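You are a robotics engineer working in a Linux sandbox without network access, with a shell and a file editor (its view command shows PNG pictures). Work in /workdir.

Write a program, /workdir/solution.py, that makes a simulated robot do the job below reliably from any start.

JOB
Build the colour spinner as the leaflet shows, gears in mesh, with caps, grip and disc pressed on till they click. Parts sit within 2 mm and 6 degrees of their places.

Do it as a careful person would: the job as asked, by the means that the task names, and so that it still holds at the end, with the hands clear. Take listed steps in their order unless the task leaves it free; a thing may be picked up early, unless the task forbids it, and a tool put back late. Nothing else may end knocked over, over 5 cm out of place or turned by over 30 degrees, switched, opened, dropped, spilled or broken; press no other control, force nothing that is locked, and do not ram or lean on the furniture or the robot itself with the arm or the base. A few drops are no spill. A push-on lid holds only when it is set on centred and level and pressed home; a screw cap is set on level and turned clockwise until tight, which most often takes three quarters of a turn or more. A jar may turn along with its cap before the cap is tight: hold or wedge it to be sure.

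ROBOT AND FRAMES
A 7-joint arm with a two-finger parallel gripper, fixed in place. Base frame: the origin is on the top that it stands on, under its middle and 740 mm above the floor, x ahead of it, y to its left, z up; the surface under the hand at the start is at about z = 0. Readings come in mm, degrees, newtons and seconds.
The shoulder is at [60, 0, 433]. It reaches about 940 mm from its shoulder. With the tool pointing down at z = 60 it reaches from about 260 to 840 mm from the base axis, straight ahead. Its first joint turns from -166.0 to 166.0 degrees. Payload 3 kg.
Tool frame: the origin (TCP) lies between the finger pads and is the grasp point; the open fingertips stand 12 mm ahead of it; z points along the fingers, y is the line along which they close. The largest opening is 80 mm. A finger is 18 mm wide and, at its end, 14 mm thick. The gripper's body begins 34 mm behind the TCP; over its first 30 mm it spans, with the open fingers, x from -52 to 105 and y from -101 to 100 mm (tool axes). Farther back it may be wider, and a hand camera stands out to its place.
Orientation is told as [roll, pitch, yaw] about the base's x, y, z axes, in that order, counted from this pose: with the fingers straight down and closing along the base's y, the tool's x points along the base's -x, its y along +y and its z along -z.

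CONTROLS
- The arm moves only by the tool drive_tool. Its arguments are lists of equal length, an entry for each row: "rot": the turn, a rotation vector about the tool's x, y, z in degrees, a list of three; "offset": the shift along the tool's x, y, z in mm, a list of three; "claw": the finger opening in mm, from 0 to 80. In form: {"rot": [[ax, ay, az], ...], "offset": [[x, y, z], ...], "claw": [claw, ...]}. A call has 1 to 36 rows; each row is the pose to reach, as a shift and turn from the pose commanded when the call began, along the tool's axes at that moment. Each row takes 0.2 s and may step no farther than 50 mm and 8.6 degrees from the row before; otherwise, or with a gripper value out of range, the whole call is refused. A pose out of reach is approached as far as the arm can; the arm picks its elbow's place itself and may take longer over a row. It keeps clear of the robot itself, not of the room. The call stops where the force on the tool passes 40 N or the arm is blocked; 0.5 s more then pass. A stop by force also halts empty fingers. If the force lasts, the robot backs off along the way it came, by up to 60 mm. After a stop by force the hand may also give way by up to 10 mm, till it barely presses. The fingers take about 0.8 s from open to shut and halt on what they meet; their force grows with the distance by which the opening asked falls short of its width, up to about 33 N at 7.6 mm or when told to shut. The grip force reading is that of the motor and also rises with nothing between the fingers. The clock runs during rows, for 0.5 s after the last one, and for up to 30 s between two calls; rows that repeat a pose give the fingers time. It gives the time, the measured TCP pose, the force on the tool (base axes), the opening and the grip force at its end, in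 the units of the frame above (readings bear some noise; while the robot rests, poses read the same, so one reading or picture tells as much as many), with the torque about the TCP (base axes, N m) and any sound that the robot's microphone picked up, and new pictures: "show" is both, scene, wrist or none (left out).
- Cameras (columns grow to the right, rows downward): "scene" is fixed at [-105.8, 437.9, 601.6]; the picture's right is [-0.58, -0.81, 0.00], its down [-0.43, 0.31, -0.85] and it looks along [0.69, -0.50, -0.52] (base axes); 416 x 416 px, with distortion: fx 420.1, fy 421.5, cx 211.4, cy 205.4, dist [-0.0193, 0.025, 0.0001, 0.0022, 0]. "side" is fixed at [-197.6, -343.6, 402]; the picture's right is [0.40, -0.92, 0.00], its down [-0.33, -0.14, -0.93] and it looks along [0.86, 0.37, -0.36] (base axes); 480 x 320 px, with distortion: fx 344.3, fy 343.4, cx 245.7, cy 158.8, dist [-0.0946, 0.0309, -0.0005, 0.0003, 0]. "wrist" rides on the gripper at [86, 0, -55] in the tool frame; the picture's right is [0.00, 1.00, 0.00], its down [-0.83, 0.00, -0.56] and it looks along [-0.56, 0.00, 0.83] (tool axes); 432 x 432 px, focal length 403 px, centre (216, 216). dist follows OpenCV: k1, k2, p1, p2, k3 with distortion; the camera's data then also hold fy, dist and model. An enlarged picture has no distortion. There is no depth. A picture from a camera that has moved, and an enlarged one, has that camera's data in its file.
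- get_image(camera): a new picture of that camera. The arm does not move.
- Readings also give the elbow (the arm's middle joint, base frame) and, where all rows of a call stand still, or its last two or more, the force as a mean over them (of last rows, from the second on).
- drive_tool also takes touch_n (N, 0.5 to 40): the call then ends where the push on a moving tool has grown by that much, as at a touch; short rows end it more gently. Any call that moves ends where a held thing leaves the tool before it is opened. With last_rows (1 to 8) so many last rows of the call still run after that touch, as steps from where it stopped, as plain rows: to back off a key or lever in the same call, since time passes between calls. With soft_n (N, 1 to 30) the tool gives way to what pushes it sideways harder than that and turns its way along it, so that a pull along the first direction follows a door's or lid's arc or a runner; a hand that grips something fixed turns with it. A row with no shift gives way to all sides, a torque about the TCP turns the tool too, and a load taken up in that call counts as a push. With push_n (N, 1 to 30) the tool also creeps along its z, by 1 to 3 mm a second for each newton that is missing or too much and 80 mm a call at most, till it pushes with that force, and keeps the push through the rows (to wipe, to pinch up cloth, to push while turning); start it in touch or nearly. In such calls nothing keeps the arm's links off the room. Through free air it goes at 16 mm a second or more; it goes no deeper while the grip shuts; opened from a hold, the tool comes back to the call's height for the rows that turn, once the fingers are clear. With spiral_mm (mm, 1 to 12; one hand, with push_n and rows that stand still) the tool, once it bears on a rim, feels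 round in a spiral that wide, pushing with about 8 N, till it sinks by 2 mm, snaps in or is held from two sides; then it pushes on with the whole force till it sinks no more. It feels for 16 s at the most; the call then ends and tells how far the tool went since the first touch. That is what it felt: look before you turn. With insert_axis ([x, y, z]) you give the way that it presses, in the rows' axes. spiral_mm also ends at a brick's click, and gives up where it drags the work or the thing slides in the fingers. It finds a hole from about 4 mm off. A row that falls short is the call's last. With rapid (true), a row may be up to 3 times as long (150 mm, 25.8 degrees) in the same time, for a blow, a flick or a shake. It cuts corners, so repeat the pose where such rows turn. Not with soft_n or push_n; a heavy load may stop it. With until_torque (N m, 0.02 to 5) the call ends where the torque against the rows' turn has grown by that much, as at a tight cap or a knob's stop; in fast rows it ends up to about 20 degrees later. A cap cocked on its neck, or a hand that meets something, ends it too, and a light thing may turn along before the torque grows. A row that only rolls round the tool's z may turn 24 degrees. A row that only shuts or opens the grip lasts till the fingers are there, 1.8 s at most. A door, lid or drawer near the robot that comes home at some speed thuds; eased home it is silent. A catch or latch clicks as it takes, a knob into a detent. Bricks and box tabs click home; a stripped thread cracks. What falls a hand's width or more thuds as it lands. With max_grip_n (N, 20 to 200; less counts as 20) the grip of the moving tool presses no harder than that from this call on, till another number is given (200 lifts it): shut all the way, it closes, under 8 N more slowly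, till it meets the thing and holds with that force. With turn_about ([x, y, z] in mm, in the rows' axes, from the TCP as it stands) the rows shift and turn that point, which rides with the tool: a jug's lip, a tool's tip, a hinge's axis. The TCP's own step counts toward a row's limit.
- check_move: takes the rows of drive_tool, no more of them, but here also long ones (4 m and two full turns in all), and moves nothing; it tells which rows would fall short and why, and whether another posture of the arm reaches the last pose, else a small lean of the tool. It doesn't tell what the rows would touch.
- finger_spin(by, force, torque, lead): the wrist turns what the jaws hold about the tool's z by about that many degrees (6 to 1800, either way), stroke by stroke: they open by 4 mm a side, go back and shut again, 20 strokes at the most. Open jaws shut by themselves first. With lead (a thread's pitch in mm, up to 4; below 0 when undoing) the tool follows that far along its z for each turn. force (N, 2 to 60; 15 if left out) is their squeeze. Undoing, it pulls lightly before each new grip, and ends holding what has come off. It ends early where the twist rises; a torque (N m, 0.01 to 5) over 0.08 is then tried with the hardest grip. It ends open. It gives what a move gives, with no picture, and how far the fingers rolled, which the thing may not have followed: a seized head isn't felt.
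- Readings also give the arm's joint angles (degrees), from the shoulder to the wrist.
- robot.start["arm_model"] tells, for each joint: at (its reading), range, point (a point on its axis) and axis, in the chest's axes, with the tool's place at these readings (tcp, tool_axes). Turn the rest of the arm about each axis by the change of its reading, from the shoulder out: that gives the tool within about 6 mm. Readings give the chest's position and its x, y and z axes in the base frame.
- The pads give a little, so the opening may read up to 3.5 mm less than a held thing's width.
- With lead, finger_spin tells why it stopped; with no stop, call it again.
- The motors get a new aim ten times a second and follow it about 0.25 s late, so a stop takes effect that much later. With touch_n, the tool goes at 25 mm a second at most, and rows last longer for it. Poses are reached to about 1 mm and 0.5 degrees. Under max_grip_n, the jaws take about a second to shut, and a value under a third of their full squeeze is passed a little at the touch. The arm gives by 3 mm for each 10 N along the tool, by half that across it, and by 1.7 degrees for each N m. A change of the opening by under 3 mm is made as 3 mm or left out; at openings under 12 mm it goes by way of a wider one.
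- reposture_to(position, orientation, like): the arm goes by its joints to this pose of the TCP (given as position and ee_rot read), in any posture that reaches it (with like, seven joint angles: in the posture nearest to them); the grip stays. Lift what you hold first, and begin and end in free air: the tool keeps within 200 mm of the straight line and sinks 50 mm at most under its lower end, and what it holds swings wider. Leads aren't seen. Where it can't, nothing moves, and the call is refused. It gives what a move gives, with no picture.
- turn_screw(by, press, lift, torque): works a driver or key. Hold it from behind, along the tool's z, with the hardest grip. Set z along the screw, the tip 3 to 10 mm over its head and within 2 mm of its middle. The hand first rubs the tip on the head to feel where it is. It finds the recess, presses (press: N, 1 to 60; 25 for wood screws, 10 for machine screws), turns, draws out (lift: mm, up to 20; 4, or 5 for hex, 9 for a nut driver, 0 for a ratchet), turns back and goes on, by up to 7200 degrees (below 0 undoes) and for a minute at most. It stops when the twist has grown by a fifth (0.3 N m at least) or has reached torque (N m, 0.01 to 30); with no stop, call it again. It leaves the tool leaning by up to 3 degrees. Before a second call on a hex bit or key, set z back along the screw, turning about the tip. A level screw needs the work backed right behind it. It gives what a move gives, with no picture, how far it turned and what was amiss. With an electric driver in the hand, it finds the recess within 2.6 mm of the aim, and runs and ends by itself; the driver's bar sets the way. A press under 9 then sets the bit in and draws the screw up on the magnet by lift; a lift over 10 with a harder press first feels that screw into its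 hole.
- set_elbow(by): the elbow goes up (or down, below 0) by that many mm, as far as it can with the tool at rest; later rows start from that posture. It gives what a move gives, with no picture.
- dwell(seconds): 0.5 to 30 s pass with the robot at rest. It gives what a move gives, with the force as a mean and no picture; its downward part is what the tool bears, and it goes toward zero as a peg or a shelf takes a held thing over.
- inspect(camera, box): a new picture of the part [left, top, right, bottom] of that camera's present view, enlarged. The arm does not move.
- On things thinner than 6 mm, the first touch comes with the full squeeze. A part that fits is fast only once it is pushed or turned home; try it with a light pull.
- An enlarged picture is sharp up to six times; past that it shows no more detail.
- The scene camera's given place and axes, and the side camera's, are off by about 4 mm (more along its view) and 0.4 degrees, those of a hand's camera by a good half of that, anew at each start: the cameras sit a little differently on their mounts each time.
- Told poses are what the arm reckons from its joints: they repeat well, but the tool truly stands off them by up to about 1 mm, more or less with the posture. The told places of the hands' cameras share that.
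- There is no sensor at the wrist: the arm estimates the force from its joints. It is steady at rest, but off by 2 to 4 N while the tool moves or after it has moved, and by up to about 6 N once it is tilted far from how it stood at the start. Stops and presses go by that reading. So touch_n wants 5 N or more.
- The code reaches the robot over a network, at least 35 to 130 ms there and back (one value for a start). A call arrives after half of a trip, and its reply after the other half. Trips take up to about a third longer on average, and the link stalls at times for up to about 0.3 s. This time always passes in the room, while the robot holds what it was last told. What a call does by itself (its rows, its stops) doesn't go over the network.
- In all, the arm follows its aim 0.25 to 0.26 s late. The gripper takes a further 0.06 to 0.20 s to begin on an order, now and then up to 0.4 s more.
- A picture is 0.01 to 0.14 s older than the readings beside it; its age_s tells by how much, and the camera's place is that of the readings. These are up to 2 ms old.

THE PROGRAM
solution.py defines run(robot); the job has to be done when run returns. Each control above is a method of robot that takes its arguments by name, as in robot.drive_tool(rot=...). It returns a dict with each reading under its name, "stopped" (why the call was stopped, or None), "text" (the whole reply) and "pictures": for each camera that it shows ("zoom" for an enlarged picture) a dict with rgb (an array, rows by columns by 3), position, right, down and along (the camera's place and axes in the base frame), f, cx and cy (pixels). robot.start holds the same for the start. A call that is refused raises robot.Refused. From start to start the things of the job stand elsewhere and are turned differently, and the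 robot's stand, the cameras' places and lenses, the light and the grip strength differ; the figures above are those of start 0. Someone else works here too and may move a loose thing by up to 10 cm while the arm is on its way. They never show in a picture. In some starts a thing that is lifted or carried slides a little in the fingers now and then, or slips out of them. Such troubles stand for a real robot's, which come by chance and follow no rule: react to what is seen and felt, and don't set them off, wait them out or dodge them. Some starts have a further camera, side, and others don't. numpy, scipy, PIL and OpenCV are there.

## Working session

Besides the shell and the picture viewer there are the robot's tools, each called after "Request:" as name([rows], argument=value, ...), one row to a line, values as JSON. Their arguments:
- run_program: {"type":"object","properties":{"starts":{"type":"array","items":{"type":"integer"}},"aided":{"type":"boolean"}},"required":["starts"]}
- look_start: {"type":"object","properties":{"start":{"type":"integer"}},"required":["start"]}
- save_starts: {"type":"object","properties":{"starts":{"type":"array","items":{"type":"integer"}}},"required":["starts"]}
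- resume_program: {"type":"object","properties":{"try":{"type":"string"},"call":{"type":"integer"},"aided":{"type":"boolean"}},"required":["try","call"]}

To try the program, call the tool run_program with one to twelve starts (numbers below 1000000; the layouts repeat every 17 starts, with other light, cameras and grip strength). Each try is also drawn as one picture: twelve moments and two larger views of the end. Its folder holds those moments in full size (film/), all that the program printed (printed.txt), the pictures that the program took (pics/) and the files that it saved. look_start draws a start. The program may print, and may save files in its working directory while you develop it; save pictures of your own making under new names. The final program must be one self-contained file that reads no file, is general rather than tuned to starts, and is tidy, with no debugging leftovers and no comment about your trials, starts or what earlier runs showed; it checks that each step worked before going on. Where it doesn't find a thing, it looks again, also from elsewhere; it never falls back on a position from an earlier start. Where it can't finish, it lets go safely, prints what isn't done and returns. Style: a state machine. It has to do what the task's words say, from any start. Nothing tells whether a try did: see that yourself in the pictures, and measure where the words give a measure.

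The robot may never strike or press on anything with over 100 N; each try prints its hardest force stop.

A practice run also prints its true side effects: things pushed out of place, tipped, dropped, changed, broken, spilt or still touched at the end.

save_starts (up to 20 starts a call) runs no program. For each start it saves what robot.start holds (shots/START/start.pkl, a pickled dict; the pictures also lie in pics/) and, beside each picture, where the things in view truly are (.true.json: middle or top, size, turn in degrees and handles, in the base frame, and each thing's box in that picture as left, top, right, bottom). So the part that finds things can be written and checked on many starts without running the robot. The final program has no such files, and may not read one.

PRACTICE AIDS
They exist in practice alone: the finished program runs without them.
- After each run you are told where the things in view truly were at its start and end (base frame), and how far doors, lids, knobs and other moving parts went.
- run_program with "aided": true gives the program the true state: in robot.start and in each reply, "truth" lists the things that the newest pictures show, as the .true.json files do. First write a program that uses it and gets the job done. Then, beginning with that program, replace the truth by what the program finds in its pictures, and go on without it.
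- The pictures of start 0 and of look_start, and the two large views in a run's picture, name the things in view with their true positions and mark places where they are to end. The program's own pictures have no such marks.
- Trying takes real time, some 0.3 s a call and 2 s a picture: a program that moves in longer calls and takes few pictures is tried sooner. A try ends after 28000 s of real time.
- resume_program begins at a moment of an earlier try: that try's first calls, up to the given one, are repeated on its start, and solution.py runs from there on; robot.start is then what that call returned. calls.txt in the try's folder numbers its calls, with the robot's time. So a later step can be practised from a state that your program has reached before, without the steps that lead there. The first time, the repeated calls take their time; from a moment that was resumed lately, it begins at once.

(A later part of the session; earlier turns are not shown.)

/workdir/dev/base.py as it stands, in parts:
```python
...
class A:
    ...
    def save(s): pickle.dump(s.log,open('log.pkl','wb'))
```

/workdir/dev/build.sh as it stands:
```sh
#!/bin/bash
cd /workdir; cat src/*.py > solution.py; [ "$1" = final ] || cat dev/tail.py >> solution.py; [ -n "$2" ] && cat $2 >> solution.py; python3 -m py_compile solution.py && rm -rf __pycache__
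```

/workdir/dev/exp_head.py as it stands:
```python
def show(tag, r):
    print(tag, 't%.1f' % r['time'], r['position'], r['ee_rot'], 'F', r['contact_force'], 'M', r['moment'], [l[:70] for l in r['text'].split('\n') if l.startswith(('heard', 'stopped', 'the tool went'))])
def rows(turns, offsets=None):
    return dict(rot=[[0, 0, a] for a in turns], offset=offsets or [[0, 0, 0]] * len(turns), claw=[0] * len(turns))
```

Request:
run_program(starts=[212,213,214,215,216,217,218,219,220,221,222,223])

```text
start 212: the program ran to its end; ended at 631 s after 462 calls; force stops 0; side effects: none; picture: runs/053_start212/film.png
truly, at the start (base frame, mm): gear plate middle [495.0, -60.0, 46.0], turned -180.0 degrees; tall pinion middle [624.0, -62.0, 38.0], turned 74.0 degrees; short spacer middle [770.0, 113.0, 5.0], turned -19.0 degrees; medium spacer middle [305.0, 7.0, 22.0], turned 81.0 degrees; long spacer middle [679.0, 108.0, 15.0], turned 14.0 degrees; double gear middle [728.0, -36.0, 22.0], turned -105.0 degrees; double gear middle [235.0, -70.0, 22.0], turned -180.0 degrees; crank gear middle [301.0, -157.0, 13.0], turned 162.0 degrees; axle cap middle [774.0, 54.0, 19.0], turned 104.0 degrees; axle cap middle [444.0, 37.0, 19.0], turned -30.0 degrees; axle cap middle [229.0, -136.0, 7.0], turned 106.0 degrees; crank grip middle [633.0, -150.0, 8.0], turned -31.0 degrees; colour disc middle [605.0, 38.0, 18.0], turned -180.0 degrees; gear project board middle [495.0, -20.0, 10.0], turned -180.0 degrees
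truly, at the end (base frame, mm): gear plate middle [494.0, -60.0, 46.0], turned -180.0 degrees; tall pinion middle [546.0, -60.0, 48.0], turned 75.0 degrees; medium spacer middle [477.0, -60.0, 32.0], turned 147.0 degrees; long spacer middle [443.0, -60.0, 37.0], turned 72.0 degrees; double gear middle [512.0, -60.0, 42.0], turned -75.0 degrees; double gear middle [477.0, -60.0, 52.0], turned -180.0 degrees; crank gear middle [443.0, -60.0, 65.0], turned -179.0 degrees; axle cap middle [443.0, -60.0, 78.0], turned 146.0 degrees; axle cap middle [512.0, -60.0, 58.0], turned -6.0 degrees; axle cap middle [477.0, -60.0, 68.0], turned 130.0 degrees; crank grip middle [425.0, -60.0, 75.0], turned -16.0 degrees; colour disc middle [546.0, -60.0, 72.0], turned -180.0 degrees; gear project board middle [495.0, -20.0, 10.0], turned -180.0 degrees; colour spinner leaflet middle [506.0, -351.0, 133.0], turned 169.0 degrees
The colour spinner is built.

start 213: the program ran to its end; ended at 543 s after 422 calls; force stops 1, the hardest at 40 N; side effects: none; picture: runs/053_start213/film.png
truly, at the start (base frame, mm): gear plate middle [392.0, 308.0, 46.0], turned -135.0 degrees; tall pinion middle [522.0, 369.0, 38.0], turned -77.0 degrees; short spacer middle [380.0, 526.0, 5.0], turned 40.0 degrees; medium spacer middle [207.0, 244.0, 22.0], turned -140.0 degrees; long spacer middle [532.0, 533.0, 27.0], turned 175.0 degrees; double gear middle [563.0, 458.0, 22.0], turned 77.0 degrees; double gear middle [216.0, 117.0, 22.0], turned -135.0 degrees; crank gear middle [320.0, 87.0, 13.0], turned -134.0 degrees; axle cap middle [462.0, 619.0, 7.0], turned 65.0 degrees; axle cap middle [340.0, 428.0, 19.0], turned -43.0 degrees; axle cap middle [231.0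, 62.0, 19.0], turned 159.0 degrees; crank grip middle [229.0, 307.0, 20.0], turned -69.0 degrees; colour disc middle [401.0, 455.0, 18.0], turned -135.0 degrees; colour spinner leaflet middle [639.0, 191.0, 133.0], turned -131.0 degrees; gear project board middle [364.0, 336.0, 10.0], turned -135.0 degrees
truly, at the end (base frame, mm): gear plate middle [393.0, 308.0, 46.0], turned -135.0 degrees; tall pinion middle [429.0, 344.0, 48.0], turned -95.0 degrees; short spacer middle [405.0, 320.0, 27.0], turned 106.0 degrees; medium spacer middle [380.0, 296.0, 32.0], turned -80.0 degrees; long spacer middle [356.0, 271.0, 37.0], turned -129.0 degrees; double gear middle [405.0, 320.0, 42.0], turned 91.0 degrees; double gear middle [380.0, 296.0, 52.0], turned -127.0 degrees; crank gear middle [356.0, 271.0, 65.0], turned -136.0 degrees; axle cap middle [356.0, 271.0, 78.0], turned 107.0 degrees; axle cap middle [405.0, 320.0, 58.0], turned -18.0 degrees; axle cap middle [380.0, 296.0, 68.0], turned -165.0 degrees; crank grip middle [343.0, 259.0, 75.0], turned -139.0 degrees; colour disc middle [429.0, 344.0, 72.0], turned -135.0 degrees; gear project board middle [364.0, 336.0, 10.0], turned -135.0 degrees; colour spinner leaflet middle [639.0, 191.0, 133.0], turned -131.0 degrees
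The colour spinner is built.

start 214: the program ran to its end; ended at 692 s after 497 calls; force stops 0; side effects: none; picture: runs/053_start214/film.png
truly, at the start (base frame, mm): gear plate middle [495.0, -110.0, 46.0], turned -180.0 degrees; tall pinion middle [628.0, -235.0, 11.0], turned 177.0 degrees; short spacer middle [690.0, 8.0, 17.0], turned -167.0 degrees; medium spacer middle [273.0, -20.0, 22.0], turned -166.0 degrees; long spacer middle [767.0, -10.0, 27.0], turned 44.0 degrees; double gear middle [755.0, -120.0, 22.0], turned -180.0 degrees; double gear middle [235.0, -120.0, 22.0], turned -180.0 degrees; crank gear middle [253.0, -206.0, 13.0], turned -112.0 degrees; axle cap middle [702.0, -54.0, 19.0], turned 56.0 degrees; axle cap middle [653.0, -109.0, 19.0], turned -139.0 degrees; axle cap middle [244.0, 56.0, 7.0], turned 29.0 degrees; crank grip middle [489.0, 13.0, 20.0], turned 132.0 degrees; colour disc middle [605.0, -12.0, 18.0], turned -180.0 degrees; gear project board middle [495.0, -70.0, 10.0], turned -180.0 degrees
truly, at the end (base frame, mm): gear plate middle [495.0, -110.0, 46.0], turned -180.0 degrees; tall pinion middle [547.0, -110.0, 48.0], turned -112.0 degrees; medium spacer middle [478.0, -110.0, 32.0], turned 158.0 degrees; long spacer middle [444.0, -110.0, 37.0], turned 116.0 degrees; double gear middle [513.0, -110.0, 42.0], turned -165.0 degrees; double gear middle [478.0, -110.0, 52.0], turned -153.0 degrees; crank gear middle [444.0, -110.0, 65.0], turned -178.0 degrees; axle cap middle [478.0, -110.0, 68.0], turned 75.0 degrees; axle cap middle [512.0, -110.0, 58.0], turned -120.0 degrees; axle cap middle [443.0, -110.0, 79.0], turned 58.0 degrees; crank grip middle [426.0, -110.0,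 75.0], turned -164.0 degrees; colour disc middle [547.0, -110.0, 72.0], turned 180.0 degrees; gear project board middle [495.0, -70.0, 10.0], turned -180.0 degrees; colour spinner leaflet middle [559.0, -403.0, 133.0], turned 163.0 degrees
The colour spinner is built.

start 215: the program ran to its end; ended at 612 s after 461 calls; force stops 0; side effects: none; picture: runs/053_start215/film.png
truly, at the start (base frame, mm): gear plate middle [343.0, -357.0, 46.0], turned 135.0 degrees; tall pinion middle [333.0, -223.0, 38.0], turned -35.0 degrees; short spacer middle [578.0, -428.0, 17.0], turned -18.0 degrees; medium spacer middle [247.0, -214.0, 22.0], turned 6.0 degrees; long spacer middle [491.0, -467.0, 27.0], turned 51.0 degrees; double gear middle [577.0, -543.0, 22.0], turned 136.0 degrees; double gear middle [152.0, -180.0, 22.0], turned 135.0 degrees; crank gear middle [161.0, -271.0, 22.0], turned 49.0 degrees; axle cap middle [652.0, -457.0, 7.0], turned 53.0 degrees; axle cap middle [259.0, -256.0, 19.0], turned -152.0 degrees; axle cap middle [192.0, -104.0, 19.0], turned -171.0 degrees; crank grip middle [374.0, -255.0, 19.0], turned -69.0 degrees; colour disc middle [490.0, -366.0, 18.0], turned 135.0 degrees; colour spinner leaflet middle [240.0, -619.0, 133.0], turned 147.0 degrees; orange t-shirt middle [-169.0, -239.0, 32.0], its own corners (two of the hem, then the upper outer ends) [[-116.0, -179.0, 1.0], [-161.0, -236.0, 1.0], [-273.0, -204.0, 1.0], [-76.0, -254.0, 1.0]], the middle of its top edge [-244.0, -282.0, 5.0], 20% lying open; gear project board middle [371.0, -329.0, 10.0], turned 135.0 degrees
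truly, at the end (base frame, mm): gear plate middle [343.0, -357.0, 46.0], turned 135.0 degrees; tall pinion middle [379.0, -393.0, 48.0], turned -35.0 degrees; short spacer middle [355.0, -369.0, 27.0], turned 48.0 degrees; medium spacer middle [330.0, -345.0, 32.0], turned 37.0 degrees; long spacer middle [306.0, -321.0, 37.0], turned 123.0 degrees; double gear middle [355.0, -370.0, 42.0], turned 162.0 degrees; double gear middle [330.0, -345.0, 52.0], turned 136.0 degrees; crank gear middle [306.0, -321.0, 65.0], turned 136.0 degrees; axle cap middle [306.0, -321.0, 78.0], turned 131.0 degrees; axle cap middle [355.0, -369.0, 58.0], turned -145.0 degrees; axle cap middle [330.0, -345.0, 68.0], turned 158.0 degrees; crank grip middle [293.0, -308.0, 75.0], turned -60.0 degrees; colour disc middle [379.0, -393.0, 72.0], turned 135.0 degrees; gear project board middle [371.0, -329.0, 10.0], turned 135.0 degrees; colour spinner leaflet middle [240.0, -619.0, 133.0], turned 147.0 degrees
The colour spinner is built.

start 216: the program ran to its end; ended at 571 s after 439 calls; force stops 0; side effects: none; picture: runs/053_start216/film.png
truly, at the start (base frame, mm): gear plate middle [495.0, -60.0, 46.0], turned -180.0 degrees; tall pinion middle [620.0, -148.0, 26.0], turned -42.0 degrees; short spacer middle [651.0, 111.0, 5.0], turned 141.0 degrees; medium spacer middle [280.0, 23.0, 22.0], turned 12.0 degrees; long spacer middle [662.0, 50.0, 27.0], turned -66.0 degrees; double gear middle [760.0, -26.0, 22.0], turned -43.0 degrees; double gear middle [235.0, -70.0, 22.0], turned -180.0 degrees; crank gear middle [271.0, -161.0, 13.0], turned 97.0 degrees; axle cap middle [698.0, 111.0, 7.0], turned 121.0 degrees; axle cap middle [382.0,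 -77.0, 19.0], turned 69.0 degrees; axle cap middle [231.0, 74.0, 19.0], turned -151.0 degrees; crank grip middle [493.0, 46.0, 20.0], turned -79.0 degrees; colour disc middle [605.0, 38.0, 18.0], turned -180.0 degrees; colour spinner leaflet middle [516.0, -328.0, 133.0], turned -178.0 degrees; gear project board middle [495.0, -20.0, 10.0], turned -180.0 degrees
truly, at the end (base frame, mm): gear plate middle [495.0, -60.0, 46.0], turned -180.0 degrees; tall pinion middle [547.0, -60.0, 48.0], turned -42.0 degrees; short spacer middle [512.0, -60.0, 27.0], turned -153.0 degrees; medium spacer middle [478.0, -60.0, 32.0], turned -36.0 degrees; long spacer middle [444.0, -60.0, 37.0], turned -6.0 degrees; double gear middle [513.0, -60.0, 42.0], turned -10.0 degrees; double gear middle [478.0, -60.0, 52.0], turned -179.0 degrees; crank gear middle [444.0, -60.0, 65.0], turned -178.0 degrees; axle cap middle [478.0, -60.0, 68.0], turned 143.0 degrees; axle cap middle [512.0, -60.0, 58.0], turned 69.0 degrees; axle cap middle [443.0, -60.0, 78.0], turned -151.0 degrees; crank grip middle [426.0, -61.0, 75.0], turned -165.0 degrees; colour disc middle [547.0, -60.0, 72.0], turned -179.0 degrees; gear project board middle [495.0, -20.0, 10.0], turned -180.0 degrees; colour spinner leaflet middle [516.0, -328.0, 133.0], turned -178.0 degrees
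The colour spinner is built.

start 217: the simulator could not run this start; take another

start 218: the program ran to its end; ended at 706 s after 527 calls; force stops 0; side effects: none; picture: runs/053_start218/film.png
truly, at the start (base frame, mm): gear plate middle [308.0, -393.0, 46.0], turned 135.0 degrees; tall pinion middle [338.0, -600.0, 11.0], turned 106.0 degrees; short spacer middle [612.0, -463.0, 5.0], turned 113.0 degrees; medium spacer middle [203.0, -237.0, 22.0], turned 55.0 degrees; long spacer middle [518.0, -388.0, 15.0], turned 101.0 degrees; double gear middle [471.0, -560.0, 22.0], turned 61.0 degrees; double gear middle [117.0, -216.0, 22.0], turned 135.0 degrees; crank gear middle [87.0, -323.0, 13.0], turned 54.0 degrees; axle cap middle [575.0, -423.0, 7.0], turned -98.0 degrees; axle cap middle [233.0, -272.0, 19.0], turned -62.0 degrees; axle cap middle [173.0, -175.0, 19.0], turned -117.0 degrees; crank grip middle [374.0, -279.0, 20.0], turned -152.0 degrees; colour disc middle [455.0, -401.0, 18.0], turned 135.0 degrees; colour spinner leaflet middle [143.0, -612.0, 133.0], turned 134.0 degrees; gear project board middle [336.0, -364.0, 10.0], turned 135.0 degrees
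truly, at the end (base frame, mm): gear plate middle [308.0, -393.0, 46.0], turned 135.0 degrees; tall pinion middle [345.0, -430.0, 48.0], turned 173.0 degrees; short spacer middle [320.0, -406.0, 27.0], turned 177.0 degrees; medium spacer middle [296.0, -381.0, 32.0], turned 126.0 degrees; long spacer middle [272.0, -357.0, 37.0], turned 173.0 degrees; double gear middle [320.0, -406.0, 42.0], turned 78.0 degrees; double gear middle [296.0, -381.0, 52.0], turned 141.0 degrees; crank gear middle [271.0, -357.0, 65.0], turned 136.0 degrees; axle cap middle [271.0, -357.0, 78.0], turned -64.0 degrees; axle cap middle [320.0, -406.0, 58.0], turned -39.0 degrees; axle cap middle [296.0, -381.0, 68.0], turned -106.0 degrees; crank grip middle [259.0, -344.0, 75.0], turned 118.0 degrees; colour disc middle [345.0, -430.0, 72.0], turned 134.0 degrees; gear project board middle [336.0, -365.0, 10.0], turned 135.0 degrees; colour spinner leaflet middle [143.0, -612.0, 133.0], turned 134.0 degrees
The colour spinner is built.

start 219: the program ran to its end; ended at 582 s after 450 calls; force stops 0; side effects: none; picture: runs/053_start219/film.png
truly, at the start (base frame, mm): gear plate middle [308.0, -393.0, 46.0], turned 135.0 degrees; tall pinion middle [390.0, -487.0, 38.0], turned 170.0 degrees; short spacer middle [567.0, -401.0, 5.0], turned 110.0 degrees; medium spacer middle [175.0, -291.0, 22.0], turned 120.0 degrees; long spacer middle [614.0, -487.0, 15.0], turned 124.0 degrees; double gear middle [488.0, -554.0, 22.0], turned 56.0 degrees; double gear middle [117.0, -216.0, 22.0], turned 135.0 degrees; crank gear middle [100.0, -313.0, 13.0], turned -129.0 degrees; axle cap middle [530.0, -509.0, 19.0], turned -76.0 degrees; axle cap middle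 [334.0, -287.0, 19.0], turned 66.0 degrees; axle cap middle [180.0, -117.0, 19.0], turned -102.0 degrees; crank grip middle [181.0, -368.0, 12.0], turned -94.0 degrees; colour disc middle [455.0, -401.0, 18.0], turned 135.0 degrees; gear project board middle [336.0, -364.0, 10.0], turned 135.0 degrees; colour spinner leaflet middle [49.0, -490.0, 133.0], turned 129.0 degrees
truly, at the end (base frame, mm): gear plate middle [307.0, -393.0, 46.0], turned 135.0 degrees; tall pinion middle [344.0, -430.0, 48.0], turned 127.0 degrees; medium spacer middle [295.0, -381.0, 32.0], turned -157.0 degrees; long spacer middle [271.0, -356.0, 37.0], turned -176.0 degrees; double gear middle [319.0, -405.0, 42.0], turned 111.0 degrees; double gear middle [296.0, -381.0, 52.0], turned 142.0 degrees; crank gear middle [271.0, -356.0, 65.0], turned 134.0 degrees; axle cap middle [295.0, -381.0, 68.0], turned -57.0 degrees; axle cap middle [320.0, -405.0, 58.0], turned 90.0 degrees; axle cap middle [271.0, -356.0, 78.0], turned -132.0 degrees; crank grip middle [259.0, -344.0, 75.0], turned -3.0 degrees; colour disc middle [344.0, -430.0, 72.0], turned 135.0 degrees; gear project board middle [336.0, -365.0, 10.0], turned 135.0 degrees; colour spinner leaflet middle [49.0, -490.0, 133.0], turned 129.0 degrees
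The colour spinner is built.

start 220: the program ran to its end; ended at 746 s after 543 calls; force stops 0; side effects: none; picture: runs/053_start220/film.png
truly, at the start (base frame, mm): gear plate middle [392.0, 308.0, 46.0], turned -135.0 degrees; tall pinion middle [286.0, 365.0, 38.0], turned 141.0 degrees; short spacer middle [454.0, 532.0, 17.0], turned -118.0 degrees; medium spacer middle [319.0, 122.0, 10.0], turned -69.0 degrees; long spacer middle [499.0, 442.0, 27.0], turned 131.0 degrees; double gear middle [547.0, 515.0, 22.0], turned 50.0 degrees; double gear middle [216.0, 117.0, 22.0], turned -135.0 degrees; crank gear middle [291.0, 62.0, 13.0], turned 55.0 degrees; axle cap middle [433.0, 584.0, 7.0], turned 58.0 degrees; axle cap middle [447.0, 186.0, 7.0], turned 86.0 degrees; axle cap middle [65.0, 225.0, 7.0], turned -129.0 degrees; crank grip middle [532.0, 340.0, 8.0], turned 35.0 degrees; colour disc middle [401.0, 455.0, 18.0], turned -135.0 degrees; colour spinner leaflet middle [543.0, 52.0, 133.0], turned -139.0 degrees; gear project board middle [364.0, 336.0, 10.0], turned -135.0 degrees
truly, at the end (base frame, mm): gear plate middle [393.0, 308.0, 46.0], turned -135.0 degrees; tall pinion middle [429.0, 345.0, 48.0], turned 148.0 degrees; short spacer middle [405.0, 320.0, 27.0], turned -119.0 degrees; medium spacer middle [380.0, 296.0, 32.0], turned -45.0 degrees; long spacer middle [356.0, 271.0, 37.0], turned -156.0 degrees; double gear middle [405.0, 320.0, 42.0], turned 59.0 degrees; double gear middle [381.0, 296.0, 52.0], turned -108.0 degrees; crank gear middle [356.0, 271.0, 65.0], turned -133.0 degrees; axle cap middle [381.0, 296.0, 68.0], turned 75.0 degrees; axle cap middle [405.0, 320.0, 58.0],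 turned 99.0 degrees; axle cap middle [356.0, 271.0, 78.0], turned -106.0 degrees; crank grip middle [344.0, 258.0, 75.0], turned 86.0 degrees; colour disc middle [429.0, 345.0, 72.0], turned -127.0 degrees; gear project board middle [364.0, 336.0, 10.0], turned -135.0 degrees; colour spinner leaflet middle [543.0, 52.0, 133.0], turned -139.0 degrees
The colour spinner is built.

start 221: the program ran to its end; ended at 583 s after 442 calls; force stops 0; side effects: none; picture: runs/053_start221/film.png
truly, at the start (base frame, mm): gear plate middle [495.0, -60.0, 46.0], turned -180.0 degrees; tall pinion middle [465.0, -159.0, 26.0], turned 90.0 degrees; short spacer middle [780.0, 120.0, 5.0], turned 114.0 degrees; medium spacer middle [286.0, 20.0, 22.0], turned -90.0 degrees; long spacer middle [654.0, -10.0, 27.0], turned -87.0 degrees; double gear middle [787.0, -46.0, 22.0], turned 115.0 degrees; double gear middle [235.0, -70.0, 22.0], turned -180.0 degrees; crank gear middle [335.0, -70.0, 25.0], turned -180.0 degrees; axle cap middle [673.0, 107.0, 7.0], turned 12.0 degrees; axle cap middle [489.0, 65.0, 19.0], turned -26.0 degrees; axle cap middle [215.0, -129.0, 7.0], turned -85.0 degrees; crank grip middle [439.0, 59.0, 20.0], turned -178.0 degrees; colour disc middle [605.0, 38.0, 18.0], turned -180.0 degrees; gear project board middle [495.0, -20.0, 10.0], turned -180.0 degrees; colour spinner leaflet middle [411.0, -306.0, 133.0], turned 176.0 degrees
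truly, at the end (base frame, mm): gear plate middle [495.0, -60.0, 46.0], turned 180.0 degrees; tall pinion middle [547.0, -60.0, 48.0], turned 89.0 degrees; medium spacer middle [478.0, -60.0, 32.0], turned -23.0 degrees; long spacer middle [443.0, -59.0, 37.0], turned -25.0 degrees; double gear middle [512.0, -60.0, 42.0], turned 112.0 degrees; double gear middle [478.0, -60.0, 52.0], turned 179.0 degrees; crank gear middle [443.0, -60.0, 65.0], turned 179.0 degrees; axle cap middle [478.0, -60.0, 68.0], turned 29.0 degrees; axle cap middle [512.0, -60.0, 58.0], turned -3.0 degrees; axle cap middle [443.0, -59.0, 78.0], turned -87.0 degrees; crank grip middle [425.0, -59.0, 75.0], turned 15.0 degrees; colour disc middle [547.0, -60.0, 72.0], turned -180.0 degrees; gear project board middle [495.0, -20.0, 10.0], turned -180.0 degrees; colour spinner leaflet middle [411.0, -306.0, 133.0], turned 176.0 degrees
The colour spinner is built.

start 222: the program ran to its end; ended at 616 s after 472 calls; force stops 0; side effects: none; picture: runs/053_start222/film.png
truly, at the start (base frame, mm): gear plate middle [308.0, -393.0, 46.0], turned 135.0 degrees; tall pinion middle [327.0, -580.0, 11.0], turned -55.0 degrees; short spacer middle [617.0, -460.0, 5.0], turned -30.0 degrees; medium spacer middle [205.0, -188.0, 22.0], turned -157.0 degrees; long spacer middle [542.0, -463.0, 27.0], turned -125.0 degrees; double gear middle [494.0, -535.0, 22.0], turned 32.0 degrees; double gear middle [117.0, -216.0, 22.0], turned 135.0 degrees; crank gear middle [187.0, -286.0, 25.0], turned 135.0 degrees; axle cap middle [583.0, -425.0, 7.0], turned -48.0 degrees; axle cap middle [214.0, -478.0, 7.0], turned -174.0 degrees; axle cap middle [210.0, -101.0,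 19.0], turned 178.0 degrees; crank grip middle [329.0, -523.0, 8.0], turned 15.0 degrees; colour disc middle [455.0, -401.0, 18.0], turned 135.0 degrees; gear project board middle [336.0, -364.0, 10.0], turned 135.0 degrees
truly, at the end (base frame, mm): gear plate middle [308.0, -393.0, 46.0], turned 135.0 degrees; tall pinion middle [344.0, -430.0, 48.0], turned 5.0 degrees; short spacer middle [320.0, -405.0, 27.0], turned 46.0 degrees; medium spacer middle [295.0, -381.0, 32.0], turned -167.0 degrees; long spacer middle [271.0, -356.0, 37.0], turned -53.0 degrees; double gear middle [320.0, -405.0, 42.0], turned 37.0 degrees; double gear middle [295.0, -381.0, 52.0], turned 164.0 degrees; crank gear middle [271.0, -356.0, 65.0], turned 135.0 degrees; axle cap middle [295.0, -381.0, 68.0], turned -19.0 degrees; axle cap middle [320.0, -405.0, 58.0], turned -126.0 degrees; axle cap middle [271.0, -356.0, 78.0], turned 166.0 degrees; crank grip middle [259.0, -343.0, 75.0], turned -169.0 degrees; colour disc middle [344.0, -430.0, 72.0], turned 136.0 degrees; gear project board middle [336.0, -364.0, 10.0], turned 135.0 degrees; colour spinner leaflet middle [28.0, -511.0, 133.0], turned 129.0 degrees
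The colour spinner is built.

start 223: the program ran to its end; ended at 659 s after 488 calls; force stops 0; side effects: none; picture: runs/053_start223/film.png
truly, at the start (base frame, mm): gear plate middle [392.0, 308.0, 46.0], turned -135.0 degrees; tall pinion middle [494.0, 378.0, 38.0], turned -132.0 degrees; short spacer middle [453.0, 544.0, 17.0], turned 32.0 degrees; medium spacer middle [213.0, 196.0, 22.0], turned -68.0 degrees; long spacer middle [472.0, 627.0, 15.0], turned 14.0 degrees; double gear middle [528.0, 475.0, 22.0], turned 56.0 degrees; double gear middle [216.0, 117.0, 22.0], turned -135.0 degrees; crank gear middle [287.0, 82.0, 19.0], turned -147.0 degrees; axle cap middle [435.0, 592.0, 7.0], turned 40.0 degrees; axle cap middle [337.0, 428.0, 19.0], turned -171.0 degrees; axle cap middle [139.0, 226.0, 19.0], turned 140.0 degrees; crank grip middle [307.0, 239.0, 19.0], turned -32.0 degrees; colour disc middle [401.0, 455.0, 18.0], turned -135.0 degrees; colour spinner leaflet middle [571.0, 74.0, 133.0], turned -132.0 degrees; gear project board middle [364.0, 336.0, 10.0], turned -135.0 degrees
truly, at the end (base frame, mm): gear plate middle [392.0, 308.0, 46.0], turned -135.0 degrees; tall pinion middle [429.0, 344.0, 48.0], turned -152.0 degrees; short spacer middle [404.0, 320.0, 27.0], turned 98.0 degrees; medium spacer middle [380.0, 295.0, 32.0], turned -27.0 degrees; long spacer middle [356.0, 271.0, 37.0], turned 74.0 degrees; double gear middle [405.0, 320.0, 42.0], turned 84.0 degrees; double gear middle [380.0, 296.0, 52.0], turned -124.0 degrees; crank gear middle [356.0, 271.0, 65.0], turned -137.0 degrees; axle cap middle [356.0, 271.0, 78.0], turned 89.0 degrees; axle cap middle [405.0, 320.0, 58.0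], turned -147.0 degrees; axle cap middle [380.0, 295.0, 68.0], turned 141.0 degrees; crank grip middle [343.0, 259.0, 75.0], turned -117.0 degrees; colour disc middle [429.0, 344.0, 72.0], turned -135.0 degrees; gear project board middle [364.0, 336.0, 10.0], turned -135.0 degrees; colour spinner leaflet middle [571.0, 74.0, 133.0], turned -132.0 degrees
The colour spinner is built.
```

```bash
cd /workdir && ls runs/053_start214 runs/053_start214/film; ls runs/053_start214/pics | tail -12; ls runs/053_start214/pics | wc -l; grep -h -o "upright axle cap q[0-9.]* \[[^]]*\]" runs/049*/log.txt runs/052*/log.txt | awk '{print $(NF-2),$NF}' | tr -d '[]' | awk '$1>45{printf "%s ",$2}'; echo; cat runs/053_start214/printed.txt
```

```text
runs/053_start214:
calls.txt
film
film.png
pics
printed.txt
solution.py

runs/053_start214/film:
00_0s.png
01_25s.png
02_58s.png
03_88s.png
04_127s.png
05_164s.png
06_228s.png
07_290s.png
08_405s.png
09_500s.png
10_655s.png
11_692s.png
515_zoom.json
515_zoom.png
524_zoom.json
524_zoom.png
525_zoom.json
525_zoom.png
538_zoom.json
538_zoom.png
539_zoom.json
539_zoom.png
545_zoom.json
545_zoom.png
202
70.8 70.9 71.4 70.8 70.9 71.1 70.9 70.7 70.8 70.8 70.9 70.7 70.8 70.8 71.1 70.8 70.9 71.2 71.1 71.2 
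The colour spinner is built.
```

View /workdir/runs/053_start214/film.png

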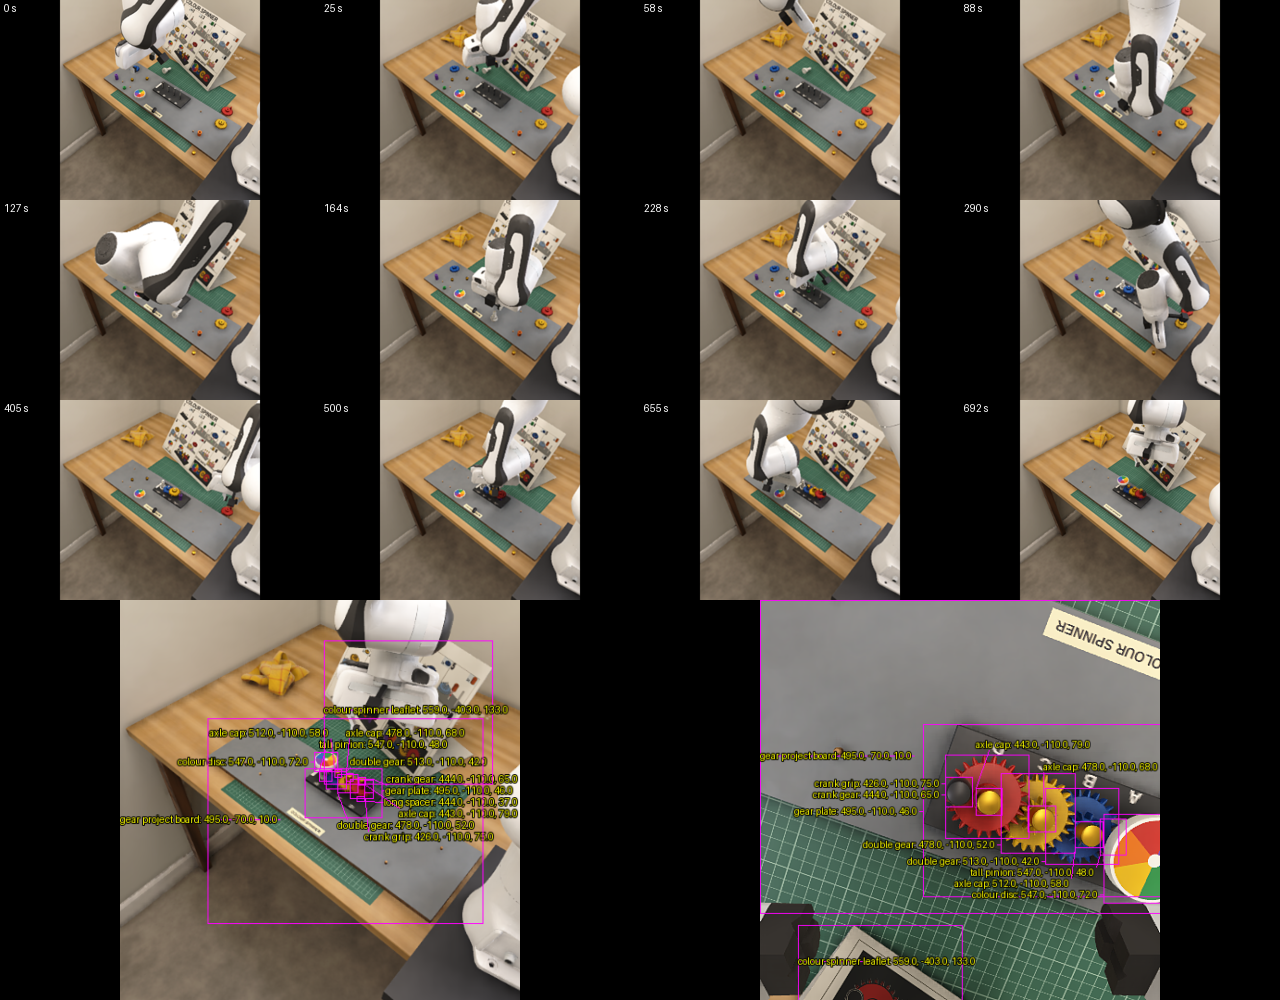

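```bash
cd /workdir && head -3 runs/053_start214/calls.txt; awk '$2>470 && $2<600 {printf "%s:%s:%s ",$1,$2,substr($4,1,3)}' runs/053_start214/calls.txt; echo; grep -h -A9 "> INSERT" runs/052_start200/log.txt | tail -45 | head -22 | cut -c1-150; ls runs/053_start214/pics | grep -v json | tail -32 | tr '\n' ' '
```

```text
1 1.2 s drive_tool
2 1.3 s check_move
3 3.1 s drive_tool
336:471.5:che 337:473.7:dri 338:474.9:dwe 339:475.0:ins 340:477.7:dri 341:480.7:dri 342:482.1:dri 343:483.2:dri 344:484.2:dri 345:484.5:che 346:488.0:dri 347:489.1:dwe 348:489.2:ins 349:489.7:ins 350:491.0:dri 351:492.2:dri 352:493.2:dri 353:494.6:dri 354:497.3:dri 355:498.3:dri 356:499.9:dri 357:501.2:dri 358:502.0:dri 359:502.4:che 360:503.8:dri 361:504.9:dwe 362:505.1:ins 363:505.3:ins 364:508.2:che 365:510.6:dri 366:511.8:dwe 367:511.9:ins 368:515.9:dri 369:518.9:dri 370:520.4:dri 371:521.4:dri 372:522.4:dri 373:525.2:set 374:525.5:che 375:529.7:dri 376:530.9:dwe 377:531.0:ins 378:531.5:ins 379:532.7:dri 380:534.1:dri 381:535.1:dri 382:536.5:dri 383:539.2:dri 384:540.2:dri 385:541.6:dri 386:542.9:dri 387:543.7:dri 388:544.6:set 389:544.9:che 390:547.7:dri 391:548.8:dwe 392:549.0:ins 393:549.1:ins 394:552.2:set 395:552.4:che 396:554.0:dri 397:555.1:dwe 398:555.3:ins 399:558.5:dri 400:561.7:dri 401:563.2:dri 402:564.2:dri 403:565.3:dri 404:567.8:che 405:572.7:dri 406:573.8:dwe 407:573.9:ins 408:576.2:dri 409:577.9:dri 410:579.1:dri 411:580.1:dri 412:581.0:dri 413:582.0:che 414:585.2:dri 415:586.4:dwe 416:586.5:ins 417:588.5:dri 418:591.7:dri 419:593.0:dri 420:594.0:dri 421:595.1:dri 422:596.0:che 
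   plan grasp [716.4   7.   26.4] y-70 p-0 r0 c3 1.0s
--
> INSERT #311 t412 cpu100 
   #315 drive {'touch_n': 16.0} t417 [477.7, -59.3, 82.5] F [-0.3, -2.1, 0.3] op 12.8 stopped in row 3: touch
   #316 drive {'touch_n': 16.0} t418 [477.4, -59.3, 82.2] F [0.1, -1.4, 0.7] op 12.8 stopped in row 3: touch
   #317 drive {'push_n': 10} t422 [477.4, -59.7, 75.8] F [-3.4, -0.2, 9.7] op 12.8 heard: snap
   #318 drive {'touch_n': 16.0} t422 [477.4, -59.7, 75.8] F [-2.8, -0.2, 7.2] op 12.8 
> PRESS #318 t422 cpu100 
> VERIFY #321 t426 cpu100 
   plate moved -0.31 0.01 -0.10deg
   v62 upright axle cap q0.61 [17.4  0.1 61. ] tilt0.2 spin-150.3  0.2s
> NEXT_STEP #326 t428 cpu101 
--
> INSERT #359 t476 cpu115 
   #363 drive {'touch_n': 16.0} t482 [442.4, -59.6, 86.8] F [0.2, -1.8, 5.5] op 12.8 
> PRESS #363 t482 cpu115 
   #364 drive {'push_n': 30.0} t484 [442.4, -59.8, 85.6] F [-9.0, 0.6, 30.8] op 12.8 heard: snap
> VERIFY #368 t489 cpu115 
   plate moved -0.23 -0.05 -0.11deg
   v69 upright axle cap q0.78 [51.9  0.  71. ] tilt0.2 spin-164.6  0.2s
> NEXT_STEP #373 t492 cpu115 
> APPROACH #373 t492 cpu115 crank grip on the crank gear
347_zoom.png 348_zoom.png 352_zoom.png 362_zoom.png 363_zoom.png 376_zoom.png 377_zoom.png 382_zoom.png 391_zoom.png 392_zoom.png 406_zoom.png 407_zoom.png 411_zoom.png 422_zoom.png 423_zoom.png 437_zoom.png 438_zoom.png 443_zoom.png 453_zoom.png 462_zoom.png 473_zoom.png 483_zoom.png 493_zoom.png 494_zoom.png 508_zoom.png 509_zoom.png 515_zoom.png 524_zoom.png 525_zoom.png 538_zoom.png 539_zoom.png 545_zoom.png 
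```

```bash
cd /workdir && cmp solution.py runs/053_start223/solution.py && echo "final file = file that ran"; for d in runs/053_start*; do [ -f $d/calls.txt ] || continue; echo -n "${d#runs/053_}: "; awk '{c[NR]=substr($4,1,3); t[NR]=$2} $4=="get_image" && $2>85 && !(t[NR]-last<25){printf "\n    look at %s s (call %s) after:",$2,$1; for(i=NR-9;i<NR;i++) printf " %s(%.1f)",c[i],t[i]-t[i-1]} $4=="get_image"{last=$2}' $d/calls.txt; echo; done; awk '$2>490{printf "%s:%s ",$2,substr($4,1,3)}' runs/053_start213/calls.txt
```

```text
final file = file that ran
start212: 
    look at 308.6 s (call 222) after: dri(3.0) dri(1.4) dri(1.1) dri(1.0) che(0.5) dri(1.7) che(0.2) dri(2.1) dwe(1.1)
start213: 
start214: 
    look at 122.9 s (call 97) after: dri(1.0) dri(1.1) set(2.6) che(0.4) dri(1.9) set(0.9) che(0.2) dri(2.8) dwe(1.2)
    look at 150.0 s (call 113) after: dri(5.6) dri(3.3) dri(1.2) dri(1.0) dri(1.1) set(1.0) che(0.2) dri(3.0) dwe(1.1)
start215: 
start216: 
start218: 
    look at 118.7 s (call 95) after: ins(0.0) dri(3.1) dri(3.2) dri(1.2) dri(1.0) dri(1.0) che(0.5) dri(2.0) dwe(1.1)
start219: 
    look at 403.9 s (call 307) after: dri(1.4) dri(0.9) che(1.2) dri(1.0) dwe(1.0) ins(0.1) che(0.9) dri(2.1) dwe(1.1)
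start220: 
start221: 
start222: 
    look at 480.3 s (call 366) after: ins(0.1) che(2.0) dri(5.2) dwe(1.0) ins(0.1) set(2.3) che(0.2) dri(2.9) dwe(1.0)
start223: 
    look at 429.7 s (call 316) after: che(2.2) dri(5.3) dri(1.2) dwe(1.0) ins(0.1) set(1.9) che(0.1) dri(4.6) dwe(1.0)
490.6:dri 491.6:dri 493.2:dri 494.1:dri 494.9:dri 495.2:che 500.4:dri 503.8:dri 504.8:dwe 504.9:ins 505.0:ins 507.7:set 507.8:che 509.6:dri 510.6:dwe 510.7:ins 513.0:dri 516.1:dri 517.5:dri 518.4:dri 519.4:dri 519.6:che 522.1:dri 523.2:dwe 523.2:ins 523.7:ins 524.9:dri 526.0:dri 527.0:dri 528.3:dri 530.9:dri 531.8:dri 533.9:dri 534.8:dri 535.6:dri 535.7:che 536.9:dri 537.9:dwe 538.0:ins 538.1:ins 538.5:che 540.5:dri 541.5:dwe 541.6:ins 541.9:che 543.1:dri 
```

```bash
cd /workdir && python3 - <<'EOF'
import glob,os
from PIL import Image,ImageDraw
tiles=[]
for s,n in ((212,1),(214,2),(218,1)):
    calls=[l.split() for l in open(f'runs/053_start{s}/calls.txt')]
    gi=[c for c in calls if c[3]=='get_image']
    pics=sorted(p for p in glob.glob(f'runs/053_start{s}/pics/*_wrist.png') if not os.path.basename(p).startswith('000'))
    pics=pics[-len(gi):]
    for c,p in zip(gi,pics):
        if (s,c[0]) in ((212,'222'),(214,'97'),(214,'113'),(218,'95')):
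            im=Image.open(p).convert('RGB').resize((300,300)); ImageDraw.Draw(im).text((4,4),f'{s} {c[1]} s',fill='yellow'); tiles.append(im)
out=Image.new('RGB',(300*len(tiles),300))
for i,t in enumerate(tiles): out.paste(t,(300*i,0))
out.save('pics/slips_053.png')
EOF
```

```text
(no output)
```

View /workdir/pics/slips_053.png

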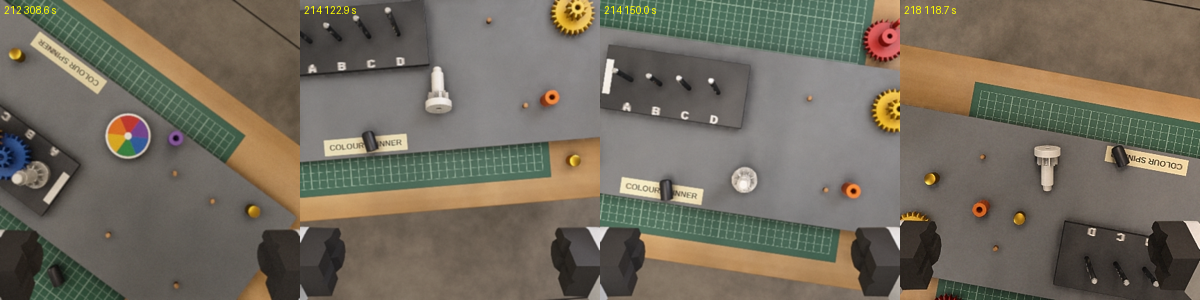

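```bash
cd /workdir && cp solution.py dev/solution_final_053.py && sed -n '84,95p' runs/053_start218/calls.txt | tr '\n' ';'; cat dev/exp_head.py > solution.py; cat >> solution.py <<'EOF'
import numpy as np
from scipy.spatial.transform import Rotation
from PIL import Image
def run(robot):
    r = robot.start
    show('start', r); print('opening', r['opening'], r['grasp_force'])
    R = Rotation.from_euler('xyz', r['ee_rot'], degrees=True).as_matrix() @ np.diag([-1., 1, -1])
    up = R[2]
    shots = [robot.inspect(camera='wrist', box=[96, 190, 336, 430])['pictures']['zoom']['rgb']]
    for steps in ([4, 8], [20, 40]):
        r = robot.drive_tool(**rows([0] * len(steps), [(up * s).tolist() for s in steps]))
        show('lift', r); print('opening', r['opening'], r['grasp_force'])
        shots.append(robot.inspect(camera='wrist', box=[96, 190, 336, 430])['pictures']['zoom']['rgb'])
    Image.fromarray(np.hstack(shots)).resize((960, 320)).save('grasp_replay.png')
EOF
```

```text
84 104.5 s drive_tool;85 105.6 s dwell;86 105.6 s inspect;87 108.7 s drive_tool;88 111.9 s drive_tool;89 113.1 s drive_tool;90 114.1 s drive_tool;91 115.1 s drive_tool;92 115.6 s check_move;93 117.6 s drive_tool;94 118.7 s dwell;95 118.7 s get_image;
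```

Request:
resume_program(try="053_start218", call=89)

```text
start 218: the program ran to its end; ended at 115 s after 5 calls; force stops 0; side effects: none; picture: runs/054_start218/film.png
truly, at the start (base frame, mm): gear plate middle [308.0, -393.0, 46.0], turned 135.0 degrees; tall pinion middle [338.0, -600.0, 11.0], turned 106.0 degrees; short spacer middle [612.0, -463.0, 5.0], turned 113.0 degrees; medium spacer middle [203.0, -237.0, 22.0], turned 55.0 degrees; long spacer middle [518.0, -388.0, 15.0], turned 101.0 degrees; double gear middle [471.0, -560.0, 22.0], turned 61.0 degrees; double gear middle [117.0, -216.0, 22.0], turned 135.0 degrees; crank gear middle [87.0, -323.0, 13.0], turned 54.0 degrees; axle cap middle [575.0, -423.0, 7.0], turned -98.0 degrees; axle cap middle [233.0, -272.0, 19.0], turned -62.0 degrees; axle cap middle [173.0, -175.0, 19.0], turned -117.0 degrees; crank grip middle [374.0, -279.0, 20.0], turned -152.0 degrees; colour disc middle [455.0, -401.0, 18.0], turned 135.0 degrees; colour spinner leaflet middle [143.0, -612.0, 133.0], turned 134.0 degrees; gear project board middle [336.0, -364.0, 10.0], turned 135.0 degrees
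truly, at the end (base frame, mm): gear plate middle [308.0, -393.0, 46.0], turned 135.0 degrees; tall pinion middle [296.0, -239.0, 23.0], turned 104.0 degrees; short spacer middle [612.0, -463.0, 5.0], turned 113.0 degrees; medium spacer middle [203.0, -237.0, 22.0], turned 55.0 degrees; long spacer middle [518.0, -388.0, 15.0], turned 101.0 degrees; double gear middle [471.0, -560.0, 22.0], turned 61.0 degrees; double gear middle [117.0, -216.0, 22.0], turned 135.0 degrees; crank gear middle [87.0, -323.0, 13.0], turned 54.0 degrees; axle cap middle [575.0, -423.0, 7.0], turned -98.0 degrees; axle cap middle [233.0, -272.0, 19.0], turned -62.0 degrees; axle cap middle [173.0, -175.0, 19.0], turned -117.0 degrees; crank grip middle [372.0, -279.0, 20.0], turned 169.0 degrees; colour disc middle [455.0, -401.0, 18.0], turned 135.0 degrees; gear project board middle [336.0, -364.0, 10.0], turned 135.0 degrees; colour spinner leaflet middle [143.0, -612.0, 133.0], turned 134.0 degrees
start t113.1 [296.4, -237.5, 27.2] [0.1, 47.1, -124.7] F [-1.0, 0.7, -0.8] M [0.12, -0.02, 0.14] []
opening 12.9 33.7
lift t114.2 [296.1, -237.4, 35.5] [0.1, 47.1, -124.7] F [-0.6, 1.0, -1.0] M [-0.07, 0.01, 0.18] []
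opening 12.9 34.3
lift t115.2 [295.9, -237.1, 75.2] [0.2, 47.0, -124.7] F [0.0, 0.2, -0.8] M [0.14, -0.03, 0.2] ['stopped in row 2: the held thing left the tool; the commanded pose is ']
opening 0.0 26.7
```

```bash
cd /workdir && dev/build.sh final && cmp solution.py dev/solution_final_053.py && cmp solution.py runs/053_start223/solution.py && echo SAME && wc -l solution.py && python3 -m py_compile solution.py && echo compiled
```

```text
SAME
2214 solution.py
compiled
```

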